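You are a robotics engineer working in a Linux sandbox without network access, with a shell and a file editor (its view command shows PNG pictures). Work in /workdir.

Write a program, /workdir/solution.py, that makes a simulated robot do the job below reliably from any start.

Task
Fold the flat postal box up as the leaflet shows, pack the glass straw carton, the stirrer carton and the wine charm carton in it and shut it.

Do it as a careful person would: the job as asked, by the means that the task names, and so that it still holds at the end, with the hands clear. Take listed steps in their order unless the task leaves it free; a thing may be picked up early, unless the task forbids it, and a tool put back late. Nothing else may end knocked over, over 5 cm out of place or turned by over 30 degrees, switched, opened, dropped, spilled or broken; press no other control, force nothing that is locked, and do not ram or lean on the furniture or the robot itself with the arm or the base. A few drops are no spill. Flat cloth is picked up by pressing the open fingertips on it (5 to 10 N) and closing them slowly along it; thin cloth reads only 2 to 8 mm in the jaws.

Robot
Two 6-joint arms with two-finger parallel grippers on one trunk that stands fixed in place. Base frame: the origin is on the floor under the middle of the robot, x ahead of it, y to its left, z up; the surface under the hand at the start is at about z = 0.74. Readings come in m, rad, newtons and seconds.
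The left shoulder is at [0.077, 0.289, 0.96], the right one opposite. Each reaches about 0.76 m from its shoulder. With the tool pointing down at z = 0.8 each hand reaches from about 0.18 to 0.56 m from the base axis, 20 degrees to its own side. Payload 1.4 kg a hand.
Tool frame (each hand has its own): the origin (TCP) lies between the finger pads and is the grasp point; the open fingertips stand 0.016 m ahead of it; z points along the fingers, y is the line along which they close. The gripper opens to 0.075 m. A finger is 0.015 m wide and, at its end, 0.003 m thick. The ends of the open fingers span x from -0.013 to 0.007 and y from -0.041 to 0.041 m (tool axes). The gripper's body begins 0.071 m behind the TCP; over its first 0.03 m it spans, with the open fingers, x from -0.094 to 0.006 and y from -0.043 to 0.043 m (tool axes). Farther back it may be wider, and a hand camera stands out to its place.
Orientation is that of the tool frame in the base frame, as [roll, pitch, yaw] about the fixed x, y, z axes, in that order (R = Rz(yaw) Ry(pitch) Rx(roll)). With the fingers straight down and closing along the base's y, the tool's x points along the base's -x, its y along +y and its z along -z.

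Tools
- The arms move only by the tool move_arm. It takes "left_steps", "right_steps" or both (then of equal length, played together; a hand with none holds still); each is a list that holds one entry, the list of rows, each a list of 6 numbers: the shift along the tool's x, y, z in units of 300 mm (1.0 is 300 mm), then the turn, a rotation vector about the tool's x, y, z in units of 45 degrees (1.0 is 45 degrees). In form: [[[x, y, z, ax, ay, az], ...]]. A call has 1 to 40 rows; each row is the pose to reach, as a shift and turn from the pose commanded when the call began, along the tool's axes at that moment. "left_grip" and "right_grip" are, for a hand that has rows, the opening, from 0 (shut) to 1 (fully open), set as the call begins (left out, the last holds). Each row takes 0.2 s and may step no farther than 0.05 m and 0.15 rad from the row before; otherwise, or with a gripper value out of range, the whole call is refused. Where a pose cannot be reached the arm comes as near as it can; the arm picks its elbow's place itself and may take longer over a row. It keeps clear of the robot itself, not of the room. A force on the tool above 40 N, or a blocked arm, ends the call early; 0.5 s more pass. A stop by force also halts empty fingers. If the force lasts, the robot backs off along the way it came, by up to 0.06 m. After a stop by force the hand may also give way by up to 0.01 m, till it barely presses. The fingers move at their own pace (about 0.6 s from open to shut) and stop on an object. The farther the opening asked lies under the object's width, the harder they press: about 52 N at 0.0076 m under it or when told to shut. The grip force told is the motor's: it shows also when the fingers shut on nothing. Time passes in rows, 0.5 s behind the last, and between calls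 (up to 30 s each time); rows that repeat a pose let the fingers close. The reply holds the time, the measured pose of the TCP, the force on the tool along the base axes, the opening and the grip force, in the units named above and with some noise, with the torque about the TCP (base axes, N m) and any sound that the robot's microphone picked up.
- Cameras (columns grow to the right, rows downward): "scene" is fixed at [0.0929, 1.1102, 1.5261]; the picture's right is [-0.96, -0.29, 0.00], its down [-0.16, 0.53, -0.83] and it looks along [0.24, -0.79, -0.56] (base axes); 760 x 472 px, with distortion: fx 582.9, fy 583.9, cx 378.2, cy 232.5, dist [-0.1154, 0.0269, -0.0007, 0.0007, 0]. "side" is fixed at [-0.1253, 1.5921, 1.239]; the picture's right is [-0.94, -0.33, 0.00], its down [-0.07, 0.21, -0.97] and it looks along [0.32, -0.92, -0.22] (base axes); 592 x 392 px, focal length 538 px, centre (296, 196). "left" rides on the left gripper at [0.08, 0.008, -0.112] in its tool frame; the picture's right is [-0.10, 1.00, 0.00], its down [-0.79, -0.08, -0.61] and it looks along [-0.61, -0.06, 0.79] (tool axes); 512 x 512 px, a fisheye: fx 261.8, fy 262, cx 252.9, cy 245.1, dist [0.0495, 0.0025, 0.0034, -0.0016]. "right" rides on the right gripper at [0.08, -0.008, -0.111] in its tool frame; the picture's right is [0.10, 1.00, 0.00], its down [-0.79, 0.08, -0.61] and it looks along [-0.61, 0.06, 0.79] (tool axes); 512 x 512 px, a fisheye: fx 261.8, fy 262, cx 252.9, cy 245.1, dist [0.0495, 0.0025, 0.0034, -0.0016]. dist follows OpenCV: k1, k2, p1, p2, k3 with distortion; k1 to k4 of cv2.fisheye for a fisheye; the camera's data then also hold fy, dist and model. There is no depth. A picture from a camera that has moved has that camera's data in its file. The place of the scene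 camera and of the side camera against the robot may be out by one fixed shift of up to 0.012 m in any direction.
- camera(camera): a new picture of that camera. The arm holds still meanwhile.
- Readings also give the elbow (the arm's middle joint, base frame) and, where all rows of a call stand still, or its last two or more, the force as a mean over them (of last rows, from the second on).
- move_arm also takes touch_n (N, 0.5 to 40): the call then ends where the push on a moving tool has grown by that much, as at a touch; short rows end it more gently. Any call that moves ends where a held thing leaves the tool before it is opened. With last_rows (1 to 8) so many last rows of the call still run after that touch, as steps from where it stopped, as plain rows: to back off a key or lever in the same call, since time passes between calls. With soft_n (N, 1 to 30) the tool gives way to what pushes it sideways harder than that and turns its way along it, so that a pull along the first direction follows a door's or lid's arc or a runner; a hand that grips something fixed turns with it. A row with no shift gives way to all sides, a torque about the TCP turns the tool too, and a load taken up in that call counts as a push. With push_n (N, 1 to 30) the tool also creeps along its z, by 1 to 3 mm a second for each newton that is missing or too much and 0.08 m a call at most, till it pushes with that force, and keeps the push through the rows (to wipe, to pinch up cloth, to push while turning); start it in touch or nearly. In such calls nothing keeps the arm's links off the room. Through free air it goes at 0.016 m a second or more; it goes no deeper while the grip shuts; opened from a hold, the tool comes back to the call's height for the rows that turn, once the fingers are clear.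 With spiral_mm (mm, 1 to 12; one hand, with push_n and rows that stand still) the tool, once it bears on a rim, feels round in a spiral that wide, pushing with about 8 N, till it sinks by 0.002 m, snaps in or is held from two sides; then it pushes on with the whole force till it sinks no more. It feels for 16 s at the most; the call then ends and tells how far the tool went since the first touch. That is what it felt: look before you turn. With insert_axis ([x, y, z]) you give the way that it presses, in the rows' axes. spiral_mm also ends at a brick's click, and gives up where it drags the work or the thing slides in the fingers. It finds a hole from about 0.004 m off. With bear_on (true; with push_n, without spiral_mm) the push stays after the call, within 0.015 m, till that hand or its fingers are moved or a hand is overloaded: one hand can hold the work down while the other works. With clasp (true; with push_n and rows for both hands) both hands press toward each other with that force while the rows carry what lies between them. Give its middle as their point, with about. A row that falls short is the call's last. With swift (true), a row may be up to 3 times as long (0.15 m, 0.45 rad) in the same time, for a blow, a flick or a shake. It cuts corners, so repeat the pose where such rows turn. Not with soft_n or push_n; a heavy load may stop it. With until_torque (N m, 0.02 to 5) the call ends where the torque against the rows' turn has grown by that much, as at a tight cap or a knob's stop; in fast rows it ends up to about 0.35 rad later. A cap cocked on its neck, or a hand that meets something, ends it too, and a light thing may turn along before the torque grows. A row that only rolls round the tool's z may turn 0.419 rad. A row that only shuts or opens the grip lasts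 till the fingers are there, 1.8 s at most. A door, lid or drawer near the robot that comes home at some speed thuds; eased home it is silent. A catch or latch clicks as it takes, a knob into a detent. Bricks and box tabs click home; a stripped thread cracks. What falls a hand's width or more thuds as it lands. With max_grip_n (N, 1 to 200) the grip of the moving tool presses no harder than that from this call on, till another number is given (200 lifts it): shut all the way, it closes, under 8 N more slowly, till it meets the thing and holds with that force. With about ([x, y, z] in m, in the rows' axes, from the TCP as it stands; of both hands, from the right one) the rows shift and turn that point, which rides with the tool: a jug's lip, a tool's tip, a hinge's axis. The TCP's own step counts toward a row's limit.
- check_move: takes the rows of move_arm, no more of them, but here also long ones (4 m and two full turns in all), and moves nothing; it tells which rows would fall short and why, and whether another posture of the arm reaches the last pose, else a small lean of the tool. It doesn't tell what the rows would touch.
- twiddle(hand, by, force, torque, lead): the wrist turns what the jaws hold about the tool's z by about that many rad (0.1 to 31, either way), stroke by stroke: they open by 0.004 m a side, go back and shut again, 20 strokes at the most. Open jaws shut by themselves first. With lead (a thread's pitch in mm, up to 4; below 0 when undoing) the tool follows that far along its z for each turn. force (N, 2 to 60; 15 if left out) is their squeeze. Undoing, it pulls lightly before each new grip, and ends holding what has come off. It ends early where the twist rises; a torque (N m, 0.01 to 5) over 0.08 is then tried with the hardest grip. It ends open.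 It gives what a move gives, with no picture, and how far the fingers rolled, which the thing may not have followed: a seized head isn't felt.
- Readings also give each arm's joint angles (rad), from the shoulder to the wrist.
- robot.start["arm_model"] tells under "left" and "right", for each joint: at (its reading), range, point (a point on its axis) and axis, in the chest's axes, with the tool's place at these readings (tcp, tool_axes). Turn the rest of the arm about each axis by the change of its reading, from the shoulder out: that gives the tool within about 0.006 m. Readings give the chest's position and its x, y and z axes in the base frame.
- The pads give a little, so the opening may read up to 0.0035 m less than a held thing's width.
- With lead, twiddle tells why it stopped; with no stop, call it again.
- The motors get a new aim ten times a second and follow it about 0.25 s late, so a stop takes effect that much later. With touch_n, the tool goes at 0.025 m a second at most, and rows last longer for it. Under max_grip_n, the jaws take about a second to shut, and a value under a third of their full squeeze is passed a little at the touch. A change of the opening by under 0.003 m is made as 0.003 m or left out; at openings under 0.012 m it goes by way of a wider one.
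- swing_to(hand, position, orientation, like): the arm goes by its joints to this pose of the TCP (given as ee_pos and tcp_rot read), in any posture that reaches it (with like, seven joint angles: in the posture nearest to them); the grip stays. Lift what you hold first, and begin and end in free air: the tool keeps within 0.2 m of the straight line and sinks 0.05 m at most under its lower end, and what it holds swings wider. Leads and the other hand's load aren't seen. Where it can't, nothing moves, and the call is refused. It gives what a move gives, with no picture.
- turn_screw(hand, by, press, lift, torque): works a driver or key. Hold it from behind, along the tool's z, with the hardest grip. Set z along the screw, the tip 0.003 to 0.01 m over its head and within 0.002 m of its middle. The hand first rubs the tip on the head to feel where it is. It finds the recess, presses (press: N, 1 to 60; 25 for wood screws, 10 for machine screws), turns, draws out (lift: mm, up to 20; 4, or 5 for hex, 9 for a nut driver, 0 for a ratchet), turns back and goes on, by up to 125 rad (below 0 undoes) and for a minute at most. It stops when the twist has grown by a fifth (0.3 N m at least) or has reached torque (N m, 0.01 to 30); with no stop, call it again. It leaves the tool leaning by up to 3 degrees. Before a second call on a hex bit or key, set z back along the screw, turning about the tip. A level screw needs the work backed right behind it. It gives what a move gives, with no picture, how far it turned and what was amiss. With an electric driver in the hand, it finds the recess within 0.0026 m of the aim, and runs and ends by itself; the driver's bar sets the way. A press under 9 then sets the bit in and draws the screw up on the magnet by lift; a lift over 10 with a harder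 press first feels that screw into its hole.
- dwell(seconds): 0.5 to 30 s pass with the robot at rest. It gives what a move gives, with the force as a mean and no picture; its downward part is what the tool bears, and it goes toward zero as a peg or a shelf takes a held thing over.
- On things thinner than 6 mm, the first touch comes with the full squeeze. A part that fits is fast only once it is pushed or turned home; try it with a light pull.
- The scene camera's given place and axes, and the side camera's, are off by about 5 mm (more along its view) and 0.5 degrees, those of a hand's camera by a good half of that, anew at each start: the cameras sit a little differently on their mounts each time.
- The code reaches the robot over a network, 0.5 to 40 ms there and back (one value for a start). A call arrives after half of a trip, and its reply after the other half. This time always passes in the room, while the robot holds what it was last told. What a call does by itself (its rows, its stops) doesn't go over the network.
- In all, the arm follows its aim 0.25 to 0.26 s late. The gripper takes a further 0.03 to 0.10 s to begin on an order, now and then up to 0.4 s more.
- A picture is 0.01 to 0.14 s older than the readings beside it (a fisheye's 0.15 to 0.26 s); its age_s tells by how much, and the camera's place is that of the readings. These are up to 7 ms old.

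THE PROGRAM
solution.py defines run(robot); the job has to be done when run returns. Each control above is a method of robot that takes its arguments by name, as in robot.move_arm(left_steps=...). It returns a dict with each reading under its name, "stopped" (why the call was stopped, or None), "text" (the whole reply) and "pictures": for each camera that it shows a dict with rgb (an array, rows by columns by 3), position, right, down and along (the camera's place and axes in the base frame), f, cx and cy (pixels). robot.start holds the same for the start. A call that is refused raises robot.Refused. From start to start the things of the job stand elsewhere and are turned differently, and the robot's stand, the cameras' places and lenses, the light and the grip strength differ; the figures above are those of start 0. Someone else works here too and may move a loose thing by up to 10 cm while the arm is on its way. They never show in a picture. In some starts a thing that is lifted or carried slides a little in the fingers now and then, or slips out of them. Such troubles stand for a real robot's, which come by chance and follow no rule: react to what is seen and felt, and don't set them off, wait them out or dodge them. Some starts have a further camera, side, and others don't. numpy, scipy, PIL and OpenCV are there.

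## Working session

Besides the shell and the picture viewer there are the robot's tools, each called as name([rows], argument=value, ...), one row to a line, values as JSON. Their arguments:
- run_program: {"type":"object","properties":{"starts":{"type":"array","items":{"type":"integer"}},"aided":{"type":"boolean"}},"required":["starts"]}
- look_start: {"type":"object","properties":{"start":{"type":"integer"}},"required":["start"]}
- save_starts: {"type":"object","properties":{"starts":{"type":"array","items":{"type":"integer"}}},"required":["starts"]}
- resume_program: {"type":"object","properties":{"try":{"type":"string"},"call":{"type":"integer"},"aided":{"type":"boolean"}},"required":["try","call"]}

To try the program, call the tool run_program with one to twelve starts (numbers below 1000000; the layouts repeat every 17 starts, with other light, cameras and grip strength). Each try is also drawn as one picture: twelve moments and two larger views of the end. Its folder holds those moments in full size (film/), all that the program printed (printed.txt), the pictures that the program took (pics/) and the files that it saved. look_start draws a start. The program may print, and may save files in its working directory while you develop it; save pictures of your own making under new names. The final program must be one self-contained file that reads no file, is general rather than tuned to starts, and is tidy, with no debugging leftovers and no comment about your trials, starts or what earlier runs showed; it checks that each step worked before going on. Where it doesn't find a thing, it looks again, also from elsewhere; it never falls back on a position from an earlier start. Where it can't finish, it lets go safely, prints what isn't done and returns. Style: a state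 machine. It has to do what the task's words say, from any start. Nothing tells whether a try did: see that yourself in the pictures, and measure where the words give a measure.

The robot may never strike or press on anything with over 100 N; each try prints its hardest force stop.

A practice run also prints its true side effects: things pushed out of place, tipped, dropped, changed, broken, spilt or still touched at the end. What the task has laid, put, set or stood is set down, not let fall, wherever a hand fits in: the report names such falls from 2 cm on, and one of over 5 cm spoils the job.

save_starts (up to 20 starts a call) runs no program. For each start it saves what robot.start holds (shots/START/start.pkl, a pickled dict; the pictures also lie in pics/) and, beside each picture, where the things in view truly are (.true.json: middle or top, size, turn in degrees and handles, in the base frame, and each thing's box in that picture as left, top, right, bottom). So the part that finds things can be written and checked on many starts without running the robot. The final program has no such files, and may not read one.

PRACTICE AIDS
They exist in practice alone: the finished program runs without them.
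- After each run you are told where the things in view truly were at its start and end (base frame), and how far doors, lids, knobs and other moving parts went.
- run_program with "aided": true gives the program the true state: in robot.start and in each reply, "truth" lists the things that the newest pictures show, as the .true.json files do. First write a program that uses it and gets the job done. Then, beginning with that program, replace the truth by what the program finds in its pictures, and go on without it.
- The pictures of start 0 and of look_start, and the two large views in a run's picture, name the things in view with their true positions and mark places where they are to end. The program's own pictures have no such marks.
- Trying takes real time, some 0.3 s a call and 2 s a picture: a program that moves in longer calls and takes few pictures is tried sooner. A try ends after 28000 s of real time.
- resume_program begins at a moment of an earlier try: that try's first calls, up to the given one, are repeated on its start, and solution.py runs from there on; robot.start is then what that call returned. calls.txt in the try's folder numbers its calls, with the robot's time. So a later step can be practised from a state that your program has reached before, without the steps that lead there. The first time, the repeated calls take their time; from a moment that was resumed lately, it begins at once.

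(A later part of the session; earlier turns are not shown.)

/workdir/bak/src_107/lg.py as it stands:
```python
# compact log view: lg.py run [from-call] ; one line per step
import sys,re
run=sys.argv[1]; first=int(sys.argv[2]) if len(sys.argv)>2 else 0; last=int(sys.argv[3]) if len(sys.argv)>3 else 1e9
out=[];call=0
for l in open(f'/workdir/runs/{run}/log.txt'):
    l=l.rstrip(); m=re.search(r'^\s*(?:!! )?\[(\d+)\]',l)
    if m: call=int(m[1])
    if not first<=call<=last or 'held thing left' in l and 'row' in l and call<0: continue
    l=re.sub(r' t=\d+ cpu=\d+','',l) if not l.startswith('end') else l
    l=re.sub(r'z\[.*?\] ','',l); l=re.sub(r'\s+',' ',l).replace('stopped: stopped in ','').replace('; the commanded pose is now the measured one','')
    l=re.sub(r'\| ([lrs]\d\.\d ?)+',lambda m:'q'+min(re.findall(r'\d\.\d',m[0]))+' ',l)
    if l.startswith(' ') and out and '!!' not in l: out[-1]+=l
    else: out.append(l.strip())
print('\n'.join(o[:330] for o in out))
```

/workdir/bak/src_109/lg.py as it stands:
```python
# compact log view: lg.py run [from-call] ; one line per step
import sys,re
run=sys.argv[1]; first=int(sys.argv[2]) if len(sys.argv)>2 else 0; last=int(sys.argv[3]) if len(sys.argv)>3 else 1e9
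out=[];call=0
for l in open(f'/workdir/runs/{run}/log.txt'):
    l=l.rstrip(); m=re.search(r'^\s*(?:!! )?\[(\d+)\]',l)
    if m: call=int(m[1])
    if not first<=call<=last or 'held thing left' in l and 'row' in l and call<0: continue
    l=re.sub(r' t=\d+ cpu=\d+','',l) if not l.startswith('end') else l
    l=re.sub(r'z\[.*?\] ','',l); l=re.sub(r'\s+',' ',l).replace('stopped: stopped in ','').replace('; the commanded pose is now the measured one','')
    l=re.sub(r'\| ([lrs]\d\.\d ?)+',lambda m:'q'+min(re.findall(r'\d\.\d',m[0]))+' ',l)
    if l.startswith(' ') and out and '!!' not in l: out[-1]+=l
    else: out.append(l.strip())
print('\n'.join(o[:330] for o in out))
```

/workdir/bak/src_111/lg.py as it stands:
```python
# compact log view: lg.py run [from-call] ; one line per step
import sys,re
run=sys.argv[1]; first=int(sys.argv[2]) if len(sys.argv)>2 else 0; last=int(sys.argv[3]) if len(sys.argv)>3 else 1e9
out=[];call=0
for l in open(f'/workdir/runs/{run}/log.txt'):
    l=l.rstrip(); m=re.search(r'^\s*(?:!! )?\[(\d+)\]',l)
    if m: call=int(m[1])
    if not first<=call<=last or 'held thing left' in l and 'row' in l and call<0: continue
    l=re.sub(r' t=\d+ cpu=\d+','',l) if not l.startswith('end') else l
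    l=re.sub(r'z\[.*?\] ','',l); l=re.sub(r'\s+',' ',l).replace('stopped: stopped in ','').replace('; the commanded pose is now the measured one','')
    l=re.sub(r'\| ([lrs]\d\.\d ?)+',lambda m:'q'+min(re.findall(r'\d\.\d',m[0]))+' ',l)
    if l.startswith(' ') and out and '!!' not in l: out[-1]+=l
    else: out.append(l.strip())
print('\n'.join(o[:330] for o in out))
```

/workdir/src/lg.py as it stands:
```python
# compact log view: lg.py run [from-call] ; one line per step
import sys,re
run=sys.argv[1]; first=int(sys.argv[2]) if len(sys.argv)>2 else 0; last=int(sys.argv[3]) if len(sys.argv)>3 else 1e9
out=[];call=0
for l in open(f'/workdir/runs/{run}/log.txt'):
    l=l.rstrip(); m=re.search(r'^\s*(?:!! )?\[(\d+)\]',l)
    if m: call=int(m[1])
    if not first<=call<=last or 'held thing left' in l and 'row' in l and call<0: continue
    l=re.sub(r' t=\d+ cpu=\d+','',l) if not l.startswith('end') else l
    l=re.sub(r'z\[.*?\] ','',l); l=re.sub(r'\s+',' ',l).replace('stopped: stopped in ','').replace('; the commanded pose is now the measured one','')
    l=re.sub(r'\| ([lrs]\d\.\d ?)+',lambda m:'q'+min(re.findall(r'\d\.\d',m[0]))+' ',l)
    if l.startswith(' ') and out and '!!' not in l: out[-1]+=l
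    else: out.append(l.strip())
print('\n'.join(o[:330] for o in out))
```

run_program(starts=[27,30,25,21,41,26,28,23], aided=true)

```text
start 27: the program ran to its end; ended at 1774 s after 991 calls; force stops 0; side effects: none; picture: runs/111_start27/film.png
truly, at the start (base frame, m): flat postal box middle [0.483, 0.18, 0.741], turned -27.0 degrees; glass straw carton middle [0.515, -0.295, 0.753], turned -166.0 degrees; flat postal box inside top [0.484, 0.182, 0.743], turned -27.0 degrees; stirrer carton middle [0.501, -0.221, 0.753], turned -169.0 degrees; wine charm carton middle [0.487, -0.149, 0.754], turned -172.0 degrees; flat postal box left front ear middle [0.322, 0.149, 0.741], turned to -0.0 degrees (shut 90.0, open 0.0); flat postal box left side middle [0.369, 0.24, 0.741], turned to 0.0 degrees (shut 90.0, open 0.0); flat postal box front wall middle [0.435, 0.089, 0.741], turned to -0.0 degrees (shut 90.0, open 0.0); flat postal box wall top middle [0.421, 0.062, 0.741], turned to -0.0 degrees (shut 90.0, open 0.0); flat postal box inner wall middle [0.408, 0.036, 0.741], turned to 0.0 degrees (shut 90.0, open 0.0); flat postal box left back ear middle [0.417, 0.33, 0.741], turned to 0.0 degrees (shut 90.0, open 0.0); flat postal box back wall middle [0.53, 0.272, 0.741], turned to -0.0 degrees (shut 90.0, open 0.0); flat postal box right front ear middle [0.549, 0.03, 0.741], turned to -0.0 degrees (shut 90.0, open 0.0); flat postal box right side middle [0.597, 0.121, 0.741], turned to 0.0 degrees (shut 90.0, open 0.0); flat postal box left lid wing middle [0.473, 0.416, 0.741], turned to 0.0 degrees (shut 90.0, open 0.0); flat postal box right back ear middle [0.644, 0.212, 0.741], turned to 0.0 degrees (shut 90.0,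 open 0.0)
truly, at the end (base frame, m): flat postal box middle [0.436, 0.069, 0.741], turned -8.0 degrees; glass straw carton middle [0.433, 0.07, 0.752], turned -99.0 degrees; flat postal box inside top [0.436, 0.07, 0.743], turned -8.0 degrees; stirrer carton middle [0.478, 0.059, 0.752], turned -99.0 degrees; wine charm carton middle [0.378, 0.077, 0.753], turned -98.0 degrees; white order tray middle [0.501, -0.221, 0.746], turned -169.0 degrees; flat postal box wall top middle [0.425, -0.004, 0.795], turned to 86.6 degrees (shut 90.0, open 0.0); flat postal box front wall middle [0.425, -0.007, 0.768], turned to 89.5 degrees (shut 90.0, open 0.0); flat postal box left back ear middle [0.375, 0.151, 0.768], turned to 91.8 degrees (shut 90.0, open 0.0); flat postal box inner wall middle [0.426, 0.0, 0.769], turned to 92.6 degrees (shut 90.0, open 0.0); flat postal box left front ear middle [0.354, 0.007, 0.768], turned to 89.6 degrees (shut 90.0, open 0.0); flat postal box lid flap middle [0.426, 0.004, 0.772], turned to 87.4 degrees (shut 90.0, open 0.0); flat postal box back wall middle [0.447, 0.146, 0.768], turned to 87.8 degrees (shut 90.0, open 0.0); flat postal box right front ear middle [0.496, -0.014, 0.768], turned to 89.6 degrees (shut 90.0, open 0.0); flat postal box lid middle [0.437, 0.076, 0.794], turned to 92.4 degrees (shut 90.0, open 0.0); flat postal box right back ear middle [0.517, 0.13, 0.768], turned to 92.4 degrees (shut 90.0, open 0.0)
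truly, parts that move: flat postal box left front ear turns from 90 (shut) to 0 (open) degrees: -0 at the start, -48.2 to 160.1 on the way, 89.6 at the end; flat postal box left side turns from 90 (shut) to 0 (open) degrees: 0 at the start, 0 to 153.3 on the way, 89.8 at the end; flat postal box front wall turns from 90 (shut) to 0 (open) degrees: -0 at the start, -1.9 to 90.6 on the way, 89.5 at the end; flat postal box wall top turns from 90 (shut) to 0 (open) degrees: -0 at the start, -0.3 to 98.3 on the way, 86.6 at the end; flat postal box inner wall turns from 90 (shut) to 0 (open) degrees: 0 at the start, 0 to 109.9 on the way, 92.6 at the end; flat postal box left back ear turns from 90 (shut) to 0 (open) degrees: 0 at the start, -48.5 to 160.6 on the way, 91.8 at the end; flat postal box back wall turns from 90 (shut) to 0 (open) degrees: -0 at the start, -1.7 to 90 on the way, 87.8 at the end; flat postal box right front ear turns from 90 (shut) to 0 (open) degrees: -0 at the start, -76.8 to 161.1 on the way, 89.6 at the end

start 30: the program ran to its end; ended at 1684 s after 929 calls; force stops 0; side effects: none; picture: runs/111_start30/film.png
truly, at the start (base frame, m): flat postal box middle [0.418, 0.089, 0.741], turned -91.0 degrees; glass straw carton middle [0.461, -0.272, 0.753], turned -100.0 degrees; flat postal box inside top [0.42, 0.089, 0.743], turned -91.0 degrees; stirrer carton middle [0.388, -0.255, 0.753], turned -103.0 degrees; wine charm carton middle [0.317, -0.239, 0.754], turned -106.0 degrees; white order tray middle [0.388, -0.255, 0.746], turned -103.0 degrees; flat postal box inner wall middle [0.256, 0.093, 0.741], turned to 0.0 degrees (shut 90.0, open 0.0); flat postal box wall top middle [0.285, 0.092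, 0.741], turned to -0.0 degrees (shut 90.0, open 0.0); flat postal box front wall middle [0.315, 0.091, 0.741], turned to -0.0 degrees (shut 90.0, open 0.0); flat postal box right front ear middle [0.313, -0.037, 0.741], turned to -0.0 degrees (shut 90.0, open 0.0); flat postal box left front ear middle [0.318, 0.219, 0.741], turned to -0.0 degrees (shut 90.0, open 0.0); flat postal box right side middle [0.416, -0.039, 0.741], turned to 0.0 degrees (shut 90.0, open 0.0); flat postal box left side middle [0.421, 0.217, 0.741], turned to 0.0 degrees (shut 90.0, open 0.0); flat postal box right back ear middle [0.518, -0.041, 0.741], turned to 0.0 degrees (shut 90.0, open 0.0); flat postal box back wall middle [0.522, 0.087, 0.741], turned to -0.0 degrees (shut 90.0, open 0.0); flat postal box left back ear middle [0.524, 0.215, 0.741], turned to 0.0 degrees (shut 90.0, open 0.0)
truly, at the end (base frame, m): flat postal box middle [0.379, 0.151, 0.741], turned -8.0 degrees; glass straw carton middle [0.379, 0.152, 0.752], turned -100.0 degrees; flat postal box inside top [0.379, 0.153, 0.743], turned -8.0 degrees; stirrer carton middle [0.424, 0.145, 0.752], turned -100.0 degrees; wine charm carton middle [0.322, 0.156, 0.753], turned -98.0 degrees; white order tray middle [0.388, -0.255, 0.746], turned -103.0 degrees; flat postal box left back ear middle [0.318, 0.233, 0.768], turned to 92.4 degrees (shut 90.0, open 0.0); flat postal box back wall middle [0.39, 0.228, 0.768], turned to 88.0 degrees (shut 90.0, open 0.0); flat postal box right back ear middle [0.461, 0.211, 0.767], turned to 93.0 degrees (shut 90.0, open 0.0); flat postal box lid middle [0.38, 0.158, 0.791], turned to 94.4 degrees (shut 90.0, open 0.0); flat postal box left lid wing middle [0.288, 0.169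, 0.772], turned to 101.3 degrees (shut 90.0, open 0.0); flat postal box left side middle [0.279, 0.166, 0.768], turned to 89.8 degrees (shut 90.0, open 0.0); flat postal box right lid wing middle [0.472, 0.142, 0.771], turned to 99.5 degrees (shut 90.0, open 0.0); flat postal box wall top middle [0.368, 0.078, 0.795], turned to 86.3 degrees (shut 90.0, open 0.0); flat postal box right side middle [0.479, 0.136, 0.768], turned to 91.1 degrees (shut 90.0, open 0.0); flat postal box front wall middle [0.368, 0.075, 0.768], turned to 89.5 degrees (shut 90.0, open 0.0)
truly, parts that move: flat postal box inner wall turns from 90 (shut) to 0 (open) degrees: 0 at the start, 0 to 109.3 on the way, 92.9 at the end; flat postal box wall top turns from 90 (shut) to 0 (open) degrees: -0 at the start, -0.3 to 98.8 on the way, 86.3 at the end; flat postal box front wall turns from 90 (shut) to 0 (open) degrees: -0 at the start, -1.8 to 90.6 on the way, 89.5 at the end; flat postal box right front ear turns from 90 (shut) to 0 (open) degrees: -0 at the start, -73.4 to 160.8 on the way, 89.6 at the end; flat postal box left front ear turns from 90 (shut) to 0 (open) degrees: -0 at the start, -75.7 to 160.7 on the way, 89.6 at the end; flat postal box right side turns from 90 (shut) to 0 (open) degrees: 0 at the start, 0 to 159.4 on the way, 91.1 at the end; flat postal box left side turns from 90 (shut) to 0 (open) degrees: 0 at the start, 0 to 160.3 on the way, 89.8 at the end; flat postal box right back ear turns from 90 (shut) to 0 (open) degrees: 0 at the start, -73.4 to 161.6 on the way, 93 at the end

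start 25: the program ran to its end; ended at 1780 s after 989 calls; force stops 0; side effects: none; picture: runs/111_start25/film.png
truly, at the start (base frame, m): flat postal box middle [0.482, 0.202, 0.741], turned -23.0 degrees; glass straw carton middle [0.349, -0.181, 0.753], turned 88.0 degrees; flat postal box inside top [0.483, 0.204, 0.743], turned -23.0 degrees; stirrer carton middle [0.424, -0.187, 0.753], turned 85.0 degrees; wine charm carton middle [0.497, -0.194, 0.754], turned 82.0 degrees; white order tray middle [0.424, -0.187, 0.746], turned 85.0 degrees; flat postal box left front ear middle [0.324, 0.158, 0.741], turned to -0.0 degrees (shut 90.0, open 0.0); flat postal box inner wall middle [0.418, 0.053, 0.741], turned to 0.0 degrees (shut 90.0, open 0.0); flat postal box left side middle [0.364, 0.253, 0.741], turned to 0.0 degrees (shut 90.0, open 0.0); flat postal box front wall middle [0.442, 0.107, 0.741], turned to -0.0 degrees (shut 90.0, open 0.0); flat postal box wall top middle [0.43, 0.08, 0.741], turned to -0.0 degrees (shut 90.0, open 0.0); flat postal box left back ear middle [0.405, 0.347, 0.741], turned to 0.0 degrees (shut 90.0, open 0.0); flat postal box right front ear middle [0.56, 0.058, 0.741], turned to -0.0 degrees (shut 90.0, open 0.0); flat postal box back wall middle [0.523, 0.297, 0.741], turned to -0.0 degrees (shut 90.0, open 0.0); flat postal box right side middle [0.6, 0.152, 0.741], turned to 0.0 degrees (shut 90.0, open 0.0); flat postal box left lid wing middle [0.455, 0.436, 0.741], turned to 0.0 degrees (shut 90.0, open 0.0)
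truly, at the end (base frame, m): flat postal box middle [0.386, 0.148, 0.741], turned -8.0 degrees; glass straw carton middle [0.385, 0.15, 0.752], turned 82.0 degrees; flat postal box inside top [0.387, 0.149, 0.743], turned -8.0 degrees; stirrer carton middle [0.432, 0.142, 0.752], turned 81.0 degrees; wine charm carton middle [0.332, 0.156, 0.753], turned 82.0 degrees; white order tray middle [0.425, -0.187, 0.746], turned 85.0 degrees; flat postal box left back ear middle [0.325, 0.229, 0.768], turned to 91.9 degrees (shut 90.0, open 0.0); flat postal box back wall middle [0.397, 0.225, 0.768], turned to 88.0 degrees (shut 90.0, open 0.0); flat postal box right back ear middle [0.467, 0.209, 0.768], turned to 92.6 degrees (shut 90.0, open 0.0); flat postal box lid middle [0.387, 0.155, 0.792], turned to 94.1 degrees (shut 90.0, open 0.0); flat postal box left lid wing middle [0.295, 0.165, 0.772], turned to 101.8 degrees (shut 90.0, open 0.0); flat postal box left side middle [0.286, 0.161, 0.768], turned to 89.8 degrees (shut 90.0, open 0.0); flat postal box right lid wing middle [0.48, 0.139, 0.772], turned to 99.4 degrees (shut 90.0, open 0.0); flat postal box wall top middle [0.377, 0.075, 0.795], turned to 87.0 degrees (shut 90.0, open 0.0); flat postal box right side middle [0.487, 0.134, 0.768], turned to 90.8 degrees (shut 90.0, open 0.0); flat postal box front wall middle [0.376, 0.072, 0.768], turned to 89.5 degrees (shut 90.0, open 0.0)
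truly, parts that move: flat postal box left front ear turns from 90 (shut) to 0 (open) degrees: -0 at the start, -48.8 to 160 on the way, 89.6 at the end; flat postal box inner wall turns from 90 (shut) to 0 (open) degrees: 0 at the start, -0.1 to 109.6 on the way, 92.2 at the end; flat postal box left side turns from 90 (shut) to 0 (open) degrees: 0 at the start, 0 to 153.5 on the way, 89.8 at the end; flat postal box front wall turns from 90 (shut) to 0 (open) degrees: -0 at the start, -2 to 90.6 on the way, 89.5 at the end; flat postal box wall top turns from 90 (shut) to 0 (open) degrees: -0 at the start, -0.3 to 98.7 on the way, 87 at the end; flat postal box left back ear turns from 90 (shut) to 0 (open) degrees: 0 at the start, -49.1 to 160.6 on the way, 91.9 at the end; flat postal box right front ear turns from 90 (shut) to 0 (open) degrees: -0 at the start, -74.9 to 160.7 on the way, 89.6 at the end; flat postal box back wall turns from 90 (shut) to 0 (open) degrees: -0 at the start, -1.6 to 90.4 on the way, 88 at the end

start 21: the program ran to its end; ended at 1954 s after 1121 calls; force stops 1, the hardest at 40 N; side effects: none; picture: runs/111_start21/film.png
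truly, at the start (base frame, m): flat postal box middle [0.425, 0.233, 0.741], turned -64.0 degrees; glass straw carton middle [0.635, -0.188, 0.753], turned -124.0 degrees; flat postal box inside top [0.427, 0.234, 0.743], turned -64.0 degrees; stirrer carton middle [0.575, -0.143, 0.753], turned -127.0 degrees; wine charm carton middle [0.517, -0.098, 0.754], turned -130.0 degrees; flat postal box inner wall middle [0.279, 0.162, 0.741], turned to -0.0 degrees (shut 90.0, open 0.0); flat postal box wall top middle [0.306, 0.175, 0.741], turned to -0.0 degrees (shut 90.0, open 0.0); flat postal box front wall middle [0.333, 0.188, 0.741], turned to -0.0 degrees (shut 90.0, open 0.0); flat postal box left front ear middle [0.277, 0.304, 0.741], turned to -0.0 degrees (shut 90.0, open 0.0); flat postal box right front ear middle [0.389, 0.073, 0.741], turned to -0.0 degrees (shut 90.0, open 0.0); flat postal box left side middle [0.369, 0.349, 0.741], turned to 0.0 degrees (shut 90.0, open 0.0); flat postal box right side middle [0.481, 0.118, 0.741], turned to 0.0 degrees (shut 90.0, open 0.0); flat postal box back wall middle [0.518, 0.279, 0.741], turned to -0.0 degrees (shut 90.0, open 0.0); flat postal box left back ear middle [0.462, 0.393, 0.741], turned to 0.0 degrees (shut 90.0, open 0.0); flat postal box right back ear middle [0.574, 0.163, 0.741], turned to 0.0 degrees (shut 90.0, open 0.0); flat postal box lid middle [0.606, 0.321, 0.741], turned to 0.0 degrees (shut 90.0, open 0.0)
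truly, at the end (base frame, m): flat postal box middle [0.402, 0.147, 0.741], turned -20.0 degrees; glass straw carton middle [0.397, 0.149, 0.752], turned -113.0 degrees; flat postal box inside top [0.402, 0.149, 0.743], turned -20.0 degrees; stirrer carton middle [0.447, 0.128, 0.752], turned -110.0 degrees; wine charm carton middle [0.347, 0.164, 0.753], turned -109.0 degrees; flat postal box left back ear middle [0.358, 0.24, 0.768], turned to 91.9 degrees (shut 90.0, open 0.0); flat postal box back wall middle [0.428, 0.22, 0.768], turned to 87.8 degrees (shut 90.0, open 0.0); flat postal box left lid wing middle [0.315, 0.182, 0.774], turned to 100.0 degrees (shut 90.0, open 0.0); flat postal box lid middle [0.404, 0.154, 0.794], turned to 92.2 degrees (shut 90.0, open 0.0); flat postal box left side middle [0.306, 0.181, 0.768], turned to 89.8 degrees (shut 90.0, open 0.0); flat postal box right back ear middle [0.493, 0.191, 0.768], turned to 92.3 degrees (shut 90.0, open 0.0); white order tray middle [0.575, -0.143, 0.746], turned -127.0 degrees; flat postal box wall top middle [0.377, 0.078, 0.795], turned to 85.5 degrees (shut 90.0, open 0.0); flat postal box right front ear middle [0.445, 0.054, 0.768], turned to 89.6 degrees (shut 90.0, open 0.0); flat postal box left front ear middle [0.309, 0.102, 0.768], turned to 89.6 degrees (shut 90.0, open 0.0); flat postal box right lid wing middle [0.492, 0.119, 0.774], turned to 96.0 degrees (shut 90.0, open 0.0)
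truly, parts that move: flat postal box inner wall turns from 90 (shut) to 0 (open) degrees: -0 at the start, -0.1 to 109.2 on the way, 93.7 at the end; flat postal box wall top turns from 90 (shut) to 0 (open) degrees: -0 at the start, -0.2 to 98.7 on the way, 85.5 at the end; flat postal box front wall turns from 90 (shut) to 0 (open) degrees: -0 at the start, -1.4 to 90.6 on the way, 89.5 at the end; flat postal box left front ear turns from 90 (shut) to 0 (open) degrees: -0 at the start, -43.5 to 160.5 on the way, 89.6 at the end; flat postal box right front ear turns from 90 (shut) to 0 (open) degrees: -0 at the start, -75.1 to 160.4 on the way, 89.6 at the end; flat postal box left side turns from 90 (shut) to 0 (open) degrees: 0 at the start, 0 to 152 on the way, 89.8 at the end; flat postal box right side turns from 90 (shut) to 0 (open) degrees: 0 at the start, 0 to 159.9 on the way, 90.8 at the end; flat postal box back wall turns from 90 (shut) to 0 (open) degrees: -0 at the start, -1.5 to 90.6 on the way, 87.8 at the end

start 41: the program ran to its end; ended at 2226 s after 1278 calls; force stops 1, the hardest at 42 N; side effects: none; picture: runs/111_start41/film.png
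truly, at the start (base frame, m): flat postal box middle [0.462, 0.085, 0.741], turned -64.0 degrees; glass straw carton middle [0.49, -0.207, 0.753], turned 54.0 degrees; flat postal box inside top [0.463, 0.086, 0.743], turned -64.0 degrees; stirrer carton middle [0.548, -0.254, 0.753], turned 51.0 degrees; wine charm carton middle [0.605, -0.3, 0.754], turned 48.0 degrees; flat postal box inner wall middle [0.316, 0.014, 0.741], turned to -0.0 degrees (shut 90.0, open 0.0); flat postal box wall top middle [0.342, 0.027, 0.741], turned to -0.0 degrees (shut 90.0, open 0.0); flat postal box left front ear middle [0.314, 0.155, 0.741], turned to -0.0 degrees (shut 90.0, open 0.0); flat postal box front wall middle [0.369, 0.04, 0.741], turned to -0.0 degrees (shut 90.0, open 0.0); flat postal box left side middle [0.406, 0.2, 0.741], turned to 0.0 degrees (shut 90.0, open 0.0); flat postal box right front ear middle [0.425, -0.075, 0.741], turned to -0.0 degrees (shut 90.0, open 0.0); flat postal box right side middle [0.518, -0.03, 0.741], turned to 0.0 degrees (shut 90.0, open 0.0); flat postal box left back ear middle [0.498, 0.245, 0.741], turned to 0.0 degrees (shut 90.0, open 0.0); flat postal box back wall middle [0.555, 0.13, 0.741], turned to -0.0 degrees (shut 90.0, open 0.0); flat postal box right back ear middle [0.61, 0.014, 0.741], turned to 0.0 degrees (shut 90.0, open 0.0)
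truly, at the end (base frame, m): flat postal box middle [0.383, 0.121, 0.741], turned -3.0 degrees; glass straw carton middle [0.382, 0.12, 0.752], turned 84.0 degrees; flat postal box inside top [0.383, 0.123, 0.743], turned -3.0 degrees; stirrer carton middle [0.431, 0.109, 0.752], turned 86.0 degrees; wine charm carton middle [0.325, 0.117, 0.753], turned 88.0 degrees; flat postal box lid flap middle [0.39, 0.258, 0.923], turned to 74.2 degrees (shut 90.0, open 0.0); flat postal box lid middle [0.39, 0.259, 0.843], turned to 38.2 degrees (shut 90.0, open 0.0); flat postal box left lid wing middle [0.297, 0.245, 0.851], turned to 103.4 degrees (shut 90.0, open 0.0); flat postal box right lid wing middle [0.483, 0.236, 0.851], turned to 98.3 degrees (shut 90.0, open 0.0); flat postal box back wall middle [0.388, 0.219, 0.757], turned to 36.8 degrees (shut 90.0, open 0.0); flat postal box left back ear middle [0.315, 0.195, 0.767], turned to 95.6 degrees (shut 90.0, open 0.0); white order tray middle [0.55, -0.253, 0.746], turned 51.0 degrees; flat postal box right back ear middle [0.458, 0.191, 0.767], turned to 89.3 degrees (shut 90.0, open 0.0); flat postal box wall top middle [0.38, 0.048, 0.794], turned to 94.8 degrees (shut 90.0, open 0.0); flat postal box front wall middle [0.38, 0.045, 0.768], turned to 89.5 degrees (shut 90.0, open 0.0); flat postal box inner wall middle [0.38, 0.052, 0.768], turned to 84.4 degrees (shut 90.0, open 0.0)
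truly, parts that move: flat postal box inner wall turns from 90 (shut) to 0 (open) degrees: -0 at the start, -0.1 to 109.9 on the way, 84.4 at the end; flat postal box wall top turns from 90 (shut) to 0 (open) degrees: -0 at the start, -0.3 to 98.5 on the way, 94.8 at the end; flat postal box left front ear turns from 90 (shut) to 0 (open) degrees: -0 at the start, -73.3 to 160.4 on the way, 89.6 at the end; flat postal box front wall turns from 90 (shut) to 0 (open) degrees: -0 at the start, -3.2 to 90.6 on the way, 89.5 at the end; flat postal box left side turns from 90 (shut) to 0 (open) degrees: 0 at the start, 0 to 159.6 on the way, 91.4 at the end; flat postal box right front ear turns from 90 (shut) to 0 (open) degrees: -0 at the start, -75.5 to 160.8 on the way, 89.6 at the end; flat postal box right side turns from 90 (shut) to 0 (open) degrees: 0 at the start, 0 to 160.3 on the way, 91.4 at the end; flat postal box left back ear turns from 90 (shut) to 0 (open) degrees: 0 at the start, -73.3 to 160.8 on the way, 95.6 at the end

start 26: the program ran to its end; ended at 1887 s after 1040 calls; force stops 0; side effects: none; picture: runs/111_start26/film.png
truly, at the start (base frame, m): flat postal box middle [0.425, 0.163, 0.741], turned -11.0 degrees; glass straw carton middle [0.324, -0.163, 0.753], turned 88.0 degrees; flat postal box inside top [0.425, 0.164, 0.743], turned -11.0 degrees; stirrer carton middle [0.399, -0.17, 0.753], turned 85.0 degrees; wine charm carton middle [0.472, -0.176, 0.754], turned 82.0 degrees; flat postal box left front ear middle [0.279, 0.086, 0.741], turned to -0.0 degrees (shut 90.0, open 0.0); flat postal box left side middle [0.299, 0.187, 0.741], turned to 0.0 degrees (shut 90.0, open 0.0); flat postal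 box front wall middle [0.405, 0.061, 0.741], turned to -0.0 degrees (shut 90.0, open 0.0); flat postal box wall top middle [0.399, 0.032, 0.741], turned to -0.0 degrees (shut 90.0, open 0.0); flat postal box inner wall middle [0.393, 0.003, 0.741], turned to 0.0 degrees (shut 90.0, open 0.0); white order tray middle [0.399, -0.17, 0.746], turned 85.0 degrees; flat postal box left back ear middle [0.318, 0.288, 0.741], turned to 0.0 degrees (shut 90.0, open 0.0); flat postal box back wall middle [0.444, 0.264, 0.741], turned to -0.0 degrees (shut 90.0, open 0.0); flat postal box right front ear middle [0.531, 0.037, 0.741], turned to -0.0 degrees (shut 90.0, open 0.0); flat postal box right side middle [0.55, 0.138, 0.741], turned to 0.0 degrees (shut 90.0, open 0.0); flat postal box left lid wing middle [0.349, 0.386, 0.741], turned to 0.0 degrees (shut 90.0, open 0.0)
truly, at the end (base frame, m): flat postal box middle [0.386, 0.142, 0.741], turned -8.0 degrees; glass straw carton middle [0.382, 0.144, 0.752], turned 80.0 degrees; flat postal box inside top [0.386, 0.144, 0.743], turned -8.0 degrees; stirrer carton middle [0.43, 0.134, 0.752], turned 81.0 degrees; wine charm carton middle [0.331, 0.152, 0.753], turned 81.0 degrees; white order tray middle [0.399, -0.17, 0.746], turned 85.0 degrees; flat postal box left back ear middle [0.325, 0.224, 0.768], turned to 91.9 degrees (shut 90.0, open 0.0); flat postal box back wall middle [0.397, 0.219, 0.768], turned to 87.9 degrees (shut 90.0, open 0.0); flat postal box right back ear middle [0.467, 0.203, 0.768], turned to 92.2 degrees (shut 90.0, open 0.0); flat postal box lid middle [0.387, 0.149, 0.792], turned to 93.7 degrees (shut 90.0, open 0.0); flat postal box left lid wing middle [0.294, 0.16, 0.772], turned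 to 100.9 degrees (shut 90.0, open 0.0); flat postal box left side middle [0.285, 0.157, 0.768], turned to 89.8 degrees (shut 90.0, open 0.0); flat postal box wall top middle [0.375, 0.069, 0.795], turned to 85.8 degrees (shut 90.0, open 0.0); flat postal box right lid wing middle [0.48, 0.133, 0.772], turned to 95.7 degrees (shut 90.0, open 0.0); flat postal box right side middle [0.486, 0.128, 0.768], turned to 90.7 degrees (shut 90.0, open 0.0); flat postal box front wall middle [0.375, 0.066, 0.768], turned to 89.5 degrees (shut 90.0, open 0.0)
truly, parts that move: flat postal box left front ear turns from 90 (shut) to 0 (open) degrees: -0 at the start, -50.6 to 159.4 on the way, 89.6 at the end; flat postal box left side turns from 90 (shut) to 0 (open) degrees: 0 at the start, 0 to 152.5 on the way, 89.8 at the end; flat postal box front wall turns from 90 (shut) to 0 (open) degrees: -0 at the start, -3.6 to 90.6 on the way, 89.5 at the end; flat postal box wall top turns from 90 (shut) to 0 (open) degrees: -0 at the start, -0.3 to 98.7 on the way, 85.8 at the end; flat postal box inner wall turns from 90 (shut) to 0 (open) degrees: 0 at the start, -0.1 to 108.8 on the way, 93.4 at the end; flat postal box left back ear turns from 90 (shut) to 0 (open) degrees: 0 at the start, -46.2 to 161.7 on the way, 91.9 at the end; flat postal box back wall turns from 90 (shut) to 0 (open) degrees: -0 at the start, -2 to 90.4 on the way, 87.9 at the end; flat postal box right front ear turns from 90 (shut) to 0 (open) degrees: -0 at the start, -73.5 to 161.2 on the way, 89.6 at the end

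start 28: the program ran to its end; ended at 1752 s after 959 calls; force stops 1, the hardest at 40 N; side effects: none; picture: runs/111_start28/film.png
truly, at the start (base frame, m): flat postal box middle [0.409, 0.198, 0.741], turned 41.0 degrees; glass straw carton middle [0.498, -0.192, 0.753], turned -110.0 degrees; flat postal box inside top [0.408, 0.199, 0.743], turned 41.0 degrees; stirrer carton middle [0.429, -0.162, 0.753], turned -113.0 degrees; wine charm carton middle [0.362, -0.134, 0.754], turned -116.0 degrees; flat postal box left side middle [0.312, 0.114, 0.741], turned to 0.0 degrees (shut 90.0, open 0.0); flat postal box left back ear middle [0.245, 0.192, 0.741], turned to 0.0 degrees (shut 90.0, open 0.0); flat postal box left front ear middle [0.38, 0.037, 0.741], turned to -0.0 degrees (shut 90.0, open 0.0); white order tray middle [0.429, -0.162, 0.746], turned -113.0 degrees; flat postal box back wall middle [0.342, 0.276, 0.741], turned to -0.0 degrees (shut 90.0, open 0.0); flat postal box front wall middle [0.477, 0.12, 0.741], turned to -0.0 degrees (shut 90.0, open 0.0); flat postal box left lid wing middle [0.187, 0.276, 0.741], turned to 0.0 degrees (shut 90.0, open 0.0); flat postal box wall top middle [0.497, 0.097, 0.741], turned to -0.0 degrees (shut 90.0, open 0.0); flat postal box lid middle [0.278, 0.35, 0.741], turned to -0.0 degrees (shut 90.0, open 0.0); flat postal box inner wall middle [0.516, 0.075, 0.741], turned to 0.0 degrees (shut 90.0, open 0.0); flat postal box right side middle [0.506, 0.282, 0.741], turned to 0.0 degrees (shut 90.0, open 0.0)
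truly, at the end (base frame, m): flat postal box middle [0.376, 0.157, 0.741], turned -7.0 degrees; glass straw carton middle [0.374, 0.157, 0.752], turned -98.0 degrees; flat postal box inside top [0.377, 0.159, 0.743], turned -7.0 degrees; stirrer carton middle [0.422, 0.147, 0.752], turned -98.0 degrees; wine charm carton middle [0.322, 0.164, 0.753], turned -98.0 degrees; white order tray middle [0.429, -0.162, 0.746], turned -113.0 degrees; flat postal box left back ear middle [0.314, 0.239, 0.768], turned to 90.0 degrees (shut 90.0, open 0.0); flat postal box back wall middle [0.386, 0.234, 0.768], turned to 87.8 degrees (shut 90.0, open 0.0); flat postal box right back ear middle [0.457, 0.22, 0.767], turned to 91.0 degrees (shut 90.0, open 0.0); flat postal box lid middle [0.377, 0.164, 0.791], turned to 94.7 degrees (shut 90.0, open 0.0); flat postal box left lid wing middle [0.284, 0.174, 0.771], turned to 99.7 degrees (shut 90.0, open 0.0); flat postal box left side middle [0.276, 0.17, 0.768], turned to 90.0 degrees (shut 90.0, open 0.0); flat postal box right lid wing middle [0.472, 0.149, 0.771], turned to 94.0 degrees (shut 90.0, open 0.0); flat postal box right side middle [0.477, 0.144, 0.768], turned to 91.1 degrees (shut 90.0, open 0.0); flat postal box wall top middle [0.367, 0.084, 0.795], turned to 87.5 degrees (shut 90.0, open 0.0); yellow t-shirt middle [0.579, -0.428, 0.772], its own corners (two of the hem, then the upper outer ends) [[0.575, -0.349, 0.741], [0.583, -0.421, 0.741], [0.481, -0.477, 0.741], [0.656, -0.373, 0.741]], the middle of its top edge [0.557, -0.512, 0.745], 20% lying open
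truly, parts that move: flat postal box left side turns from 90 (shut) to 0 (open) degrees: 0 at the start, 0 to 156.1 on the way, 90 at the end; flat postal box left back ear turns from 90 (shut) to 0 (open) degrees: 0 at the start, -62.4 to 161 on the way, 90 at the end; flat postal box left front ear turns from 90 (shut) to 0 (open) degrees: -0 at the start, -58.2 to 160.6 on the way, 89.6 at the end; flat postal box back wall turns from 90 (shut) to 0 (open) degrees: -0 at the start, -2.8 to 89.3 on the way, 87.8 at the end; flat postal box front wall turns from 90 (shut) to 0 (open) degrees: -0 at the start, -3.1 to 90.6 on the way, 89.5 at the end; flat postal box left lid wing turns from 90 (shut) to 0 (open) degrees: 0 at the start, 0 to 169.4 on the way, 99.7 at the end; flat postal box wall top turns from 90 (shut) to 0 (open) degrees: -0 at the start, -0.3 to 98.2 on the way, 87.5 at the end; flat postal box lid turns from 90 (shut) to 0 (open) degrees: -0 at the start, -1.7 to 94.8 on the way, 94.7 at the end

start 23: the program ran to its end; ended at 1981 s after 1113 calls; force stops 0; side effects: none; picture: runs/111_start23/film.png
truly, at the start (base frame, m): flat postal box middle [0.415, 0.251, 0.741], turned -43.0 degrees; glass straw carton middle [0.411, -0.178, 0.753], turned -123.0 degrees; flat postal box inside top [0.416, 0.252, 0.743], turned -43.0 degrees; stirrer carton middle [0.35, -0.134, 0.753], turned -126.0 degrees; wine charm carton middle [0.291, -0.09, 0.754], turned -129.0 degrees; flat postal box front wall middle [0.344, 0.175, 0.741], turned to -0.0 degrees (shut 90.0, open 0.0); flat postal box wall top middle [0.324, 0.154, 0.741], turned to -0.0 degrees (shut 90.0, open 0.0); flat postal box inner wall middle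 [0.304, 0.132, 0.741], turned to 0.0 degrees (shut 90.0, open 0.0); flat postal box right front ear middle [0.438, 0.088, 0.741], turned to -0.0 degrees (shut 90.0, open 0.0); flat postal box left front ear middle [0.252, 0.264, 0.741], turned to -0.0 degrees (shut 90.0, open 0.0); flat postal box right side middle [0.508, 0.163, 0.741], turned to 0.0 degrees (shut 90.0, open 0.0); flat postal box left side middle [0.322, 0.338, 0.741], turned to 0.0 degrees (shut 90.0, open 0.0); flat postal box back wall middle [0.486, 0.326, 0.741], turned to -0.0 degrees (shut 90.0, open 0.0); flat postal box right back ear middle [0.579, 0.238, 0.741], turned to 0.0 degrees (shut 90.0, open 0.0); flat postal box left back ear middle [0.392, 0.413, 0.741], turned to 0.0 degrees (shut 90.0, open 0.0); yellow t-shirt middle [0.58, -0.428, 0.772], its own corners (two of the hem, then the upper outer ends) [[0.575, -0.349, 0.741], [0.583, -0.421, 0.741], [0.481, -0.477, 0.741], [0.656, -0.373, 0.741]], the middle of its top edge [0.557, -0.512, 0.745], 20% lying open
truly, at the end (base frame, m): flat postal box middle [0.387, 0.147, 0.741], turned -8.0 degrees; glass straw carton middle [0.381, 0.147, 0.752], turned -98.0 degrees; flat postal box inside top [0.387, 0.149, 0.743], turned -8.0 degrees; stirrer carton middle [0.43, 0.137, 0.752], turned -99.0 degrees; wine charm carton middle [0.329, 0.161, 0.753], turned -99.0 degrees; white order tray middle [0.349, -0.133, 0.746], turned -126.0 degrees; flat postal box left back ear middle [0.325, 0.229, 0.768], turned to 92.2 degrees (shut 90.0, open 0.0); flat postal box back wall middle [0.398, 0.224, 0.768], turned to 88.0 degrees (shut 90.0, open 0.0); flat postal box lid middle [0.388, 0.154, 0.792], turned to 93.9 degrees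 (shut 90.0, open 0.0); flat postal box right back ear middle [0.468, 0.208, 0.768], turned to 92.5 degrees (shut 90.0, open 0.0); flat postal box left lid wing middle [0.295, 0.165, 0.772], turned to 100.3 degrees (shut 90.0, open 0.0); flat postal box left side middle [0.286, 0.162, 0.768], turned to 89.9 degrees (shut 90.0, open 0.0); flat postal box right lid wing middle [0.481, 0.138, 0.772], turned to 96.8 degrees (shut 90.0, open 0.0); yellow t-shirt middle [0.58, -0.428, 0.772], its own corners (two of the hem, then the upper outer ends) [[0.575, -0.349, 0.741], [0.583, -0.421, 0.741], [0.481, -0.477, 0.741], [0.656, -0.373, 0.741]], the middle of its top edge [0.557, -0.512, 0.745], 20% lying open; flat postal box wall top middle [0.376, 0.074, 0.795], turned to 86.4 degrees (shut 90.0, open 0.0); flat postal box right side middle [0.487, 0.133, 0.768], turned to 90.9 degrees (shut 90.0, open 0.0)
truly, parts that move: flat postal box front wall turns from 90 (shut) to 0 (open) degrees: -0 at the start, -2.4 to 90.6 on the way, 89.5 at the end; flat postal box wall top turns from 90 (shut) to 0 (open) degrees: -0 at the start, -0.3 to 98.1 on the way, 86.4 at the end; flat postal box inner wall turns from 90 (shut) to 0 (open) degrees: 0 at the start, -0.1 to 109.3 on the way, 92.8 at the end; flat postal box right front ear turns from 90 (shut) to 0 (open) degrees: -0 at the start, -75.7 to 160.3 on the way, 89.6 at the end; flat postal box left front ear turns from 90 (shut) to 0 (open) degrees: -0 at the start, -29 to 160.4 on the way, 89.6 at the end; flat postal box right side turns from 90 (shut) to 0 (open) degrees: 0 at the start, 0 to 160.3 on the way, 90.9 at the end; flat postal box left side turns from 90 (shut) to 0 (open) degrees: 0 at the start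, 0 to 148.6 on the way, 89.9 at the end; flat postal box back wall turns from 90 (shut) to 0 (open) degrees: -0 at the start, -1.2 to 89.3 on the way, 88 at the end
```

```bash
cd /workdir/src; cat odd.py | head -30; python3 odd.py 111 | cut -c1-330; python3 lg.py 111_start41 900 | cut -c1-330
```

```text
# odd.py run.. : only the unusual lines of the logs, and counts
import sys,re,glob,subprocess
for run in sys.argv[1:]:
  for d in sorted(glob.glob(f'/workdir/runs/{run}*')):
    name=d.split('/')[-1]
    L=subprocess.run(['python3','/workdir/src/lg.py',name],capture_output=True,text=True).stdout.splitlines()
    cnt=lambda s:sum(s in l for l in L)
    print('##',name,'lifts',*[cnt('lifting '+n) for n in('side_l','side_r','wing_l','wing_r')],'folds',cnt('] folding'),'ears',cnt('bending ear'),'slides',cnt('sliding'),'roll',cnt('rolling'),cnt('clamping'),cnt('seating the'),'back',cnt('raising'),'flap',cnt('bending flap'),'shut',cnt('] shutting'),'|',L[-1][:24],re.findall(r'(?:back|lid|flap|wing_.)=\d+',L[-1]))
    for l in L[1:]:
        if re.search(r'!!|not fit|search|slipped|False|does not show|reach|leant|Trace|Error',l): print('  ',l[:230])
## 111_start21 lifts 3 7 4 3 folds 4 ears 5 slides 6 roll 1 0 1 back 1 flap 1 shut 1 | end [1121] t=1954 cpu=91 ['back=88', 'lid=92', 'wing_l=100', 'wing_r=96', 'flap=88']
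   !! [96] In state fold_sides: stopped in row 1 (left hand): the force on the tool passed its limit at 40 N (the readings are from after the stop).
   [939] packing the glass straw carton [948] glass s False [957] glass s False [966] glass s False [971] glass s True err [5. 1. 0.] 0 tilt 0 grip slid [0. 0. 0.] [0. 0. 0.]
   [985] packing the stirrer carton [994] stirrer False [1003] stirrer False [1012] stirrer False
## 111_start23 lifts 3 6 3 7 folds 4 ears 5 slides 7 roll 1 0 1 back 1 flap 1 shut 1 | end [1113] t=1981 cpu=84 ['back=88', 'wing_l=100', 'lid=94', 'flap=86', 'wing_r=97']
## 111_start25 lifts 3 5 2 2 folds 4 ears 5 slides 7 roll 1 0 1 back 1 flap 1 shut 1 | end [989] t=1780 cpu=77  ['back=88', 'wing_l=102', 'lid=94', 'flap=86', 'wing_r=99']
   !! [898] In state pack: the jaws missed the stirrer carton.
## 111_start26 lifts 3 4 3 3 folds 4 ears 6 slides 8 roll 1 0 1 back 1 flap 1 shut 1 | end [1040] t=1887 cpu=89 ['back=88', 'wing_l=101', 'lid=94', 'flap=86', 'wing_r=96']
   [613] seating the front wall [627] view 89 left does not fit [630] search True l1.4 l0.8 s0.8 r0.7 err -5 0 0.6 plan 2.0 l at [ 0.41 0.18 81.15] -> ^90 | front 93/90 | err -5 0 0.6
## 111_start27 lifts 3 4 3 2 folds 4 ears 5 slides 8 roll 1 0 1 back 1 flap 1 shut 1 | end [991] t=1774 cpu=83  ['back=88', 'wing_l=100', 'lid=92', 'flap=87', 'wing_r=97']
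   !! [920] In state pack: the wine charm carton has been moved.
   [923] packing the wine charm carton [927] wine ch True err [-4. 2. 0.] 0 tilt 0 grip slid [3.6 0. 0. ] [0. 0. 0.] [941] stirrer does not show
## 111_start28 lifts 4 3 4 2 folds 4 ears 5 slides 7 roll 1 0 1 back 1 flap 1 shut 1 | end [959] t=1752 cpu=82  ['back=88', 'wing_l=100', 'lid=95', 'wing_r=94', 'flap=85']
   !! [53] In state fold_sides: stopped in row 1 (left hand): the force on the tool passed its limit at 40 N (the readings are from after the stop).
## 111_start30 lifts 3 3 3 2 folds 4 ears 5 slides 6 roll 1 0 1 back 1 flap 1 shut 1 | end [929] t=1684 cpu=76  ['back=88', 'wing_r=100', 'lid=94', 'flap=85', 'wing_l=101']
## 111_start41 lifts 5 5 2 5 folds 4 ears 5 slides 8 roll 1 0 1 back 1 flap 1 shut 3 | end [1278] t=2226 cpu=13 ['back=37', 'wing_l=103', 'lid=38', 'flap=74', 'wing_r=98']
   !! [981] In state pack: stopped in row 6 (right hand): the held thing left the tool.
   !! [986] In state recover: the glass straw carton has caught on something.
   !! [1042] In state pack: stopped in row 6 (right hand): the held thing left the tool.
   !! [1047] In state recover: the stirrer carton has caught on something.
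   [1101] shutting the lid [1149] view 163 left does not fit [1152] search True r1.3 l0.9 r1.3 r1.1 r1.3 r1.2 r1.2 l0.5 l0.6 r1.2 r1.0 s0.3 err 5 -2 -0.3 [1155] view 166 left does not fit [1158] search True r1.0 err 5 -0 -0.2 plan 1.
   [1160] shutting the lid [1170] view 170 left does not fit [1173] search True r1.2 r1.1 s0.5 err 6 -2 -0.4 [1202] row 2 (left hand): the force on the tool passed its limit at 42 N (the readings are from after the
   !! [1202] In state shut: stopped in row 2 (left hand): the force on the tool passed its limit at 42 N (the readings are from after the stop). [1208] view 173 left does not fit [1211] search True r1.2 s0.4 err 7 -2 -0.3 [1214] view
[902] raising the back wall
[902] sliding the box -> ^90 | side_l 90/90 q0.7 err 6 -5 -0.5 plan 1.0 l at [ 0.41 0.17 82.73] -> ^78 ^6 | back 33/33 lid -1/-1 q0.6 err 5 -4 0.1
[950] bending flap plan 0.9 l at [ 0.41 0.17 82.53] -> ^134 | flap 80/79 q0.6 err 6 -2 -0.5
[973] packing the glass straw carton [977] glass s True err [ 1. -6. 0.] 0 tilt 0 [981] row 6 (right hand): the held thing left the tool
!! [981] In state pack: stopped in row 6 (right hand): the held thing left the tool.
!! [986] In state recover: the glass straw carton has caught on something.
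[992] packing the glass straw carton [1005] glass s True err [ 1. -6. 0.] 0 tilt 0 grip slid [-7.7 0. 0. ] [0. 0. 0.]
[1019] packing the stirrer carton
[1019] sliding the box plan 1.2 r at [ 0.41 0.17 82.11] plan 1.2 r at [ 0.41 0.17 82.13] -> ^90 | side_l 90/89 q0.9 err 5 -4 -0.3 [1038] stirrer True err [ 1. -5. 0.] -0 tilt 0 [1042] row 6 (right hand): the held thing left the tool
!! [1042] In state pack: stopped in row 6 (right hand): the held thing left the tool.
!! [1047] In state recover: the stirrer carton has caught on something.
[1052] packing the stirrer carton [1067] stirrer True err [ 1. -6. 0.] -0 tilt 0 grip slid [-4.9 0. 0. ] [0. 0. 0.]
[1081] packing the wine charm carton [1085] wine ch True err [-1. -6. 0.] 0 tilt 0 grip slid [-7.4 0. 0. ] [0. 0. 0.]
[1101] shutting the lid [1149] view 163 left does not fit [1152] search True r1.3 l0.9 r1.3 r1.1 r1.3 r1.2 r1.2 l0.5 l0.6 r1.2 r1.0 s0.3 err 5 -2 -0.3 [1155] view 166 left does not fit [1158] search True r1.0 err 5 -0 -0.2 plan 1.5 r at [ 0.38 0.15 82.35] plan 1.5 r at [ 0.38 0.15 82.19] plan 1.1 r at [ 0.38 0.15 82.18] plan 1.4
[1160] shutting the lid [1170] view 170 left does not fit [1173] search True r1.2 r1.1 s0.5 err 6 -2 -0.4 [1202] row 2 (left hand): the force on the tool passed its limit at 42 N (the readings are from after the
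!! [1202] In state shut: stopped in row 2 (left hand): the force on the tool passed its limit at 42 N (the readings are from after the stop). [1208] view 173 left does not fit [1211] search True r1.2 s0.4 err 7 -2 -0.3 [1214] view 176 left does not fit [1217] search True r1.3 s0.4 err 6 -2 -0.3
[1219] shutting the lid plan 1.4 l at [ 0.39 0.14 82.72] plan 1.6 l at [ 0.39 0.13 85.02] -> ^89 ^88 ^102 | top 88/95 inner 94/84 back 75/34 lid 99/46 flap 57/80 q0.4 err 6 7 -0.4
end [1278] t=2226 cpu=136 inner=84 top=95 ear_lf=90 front=90 side_l=91 ear_rf=90 side_r=91 ear_lb=96 back=37 ear_rb=89 wing_l=103 lid=38 flap=74 wing_r=98
```

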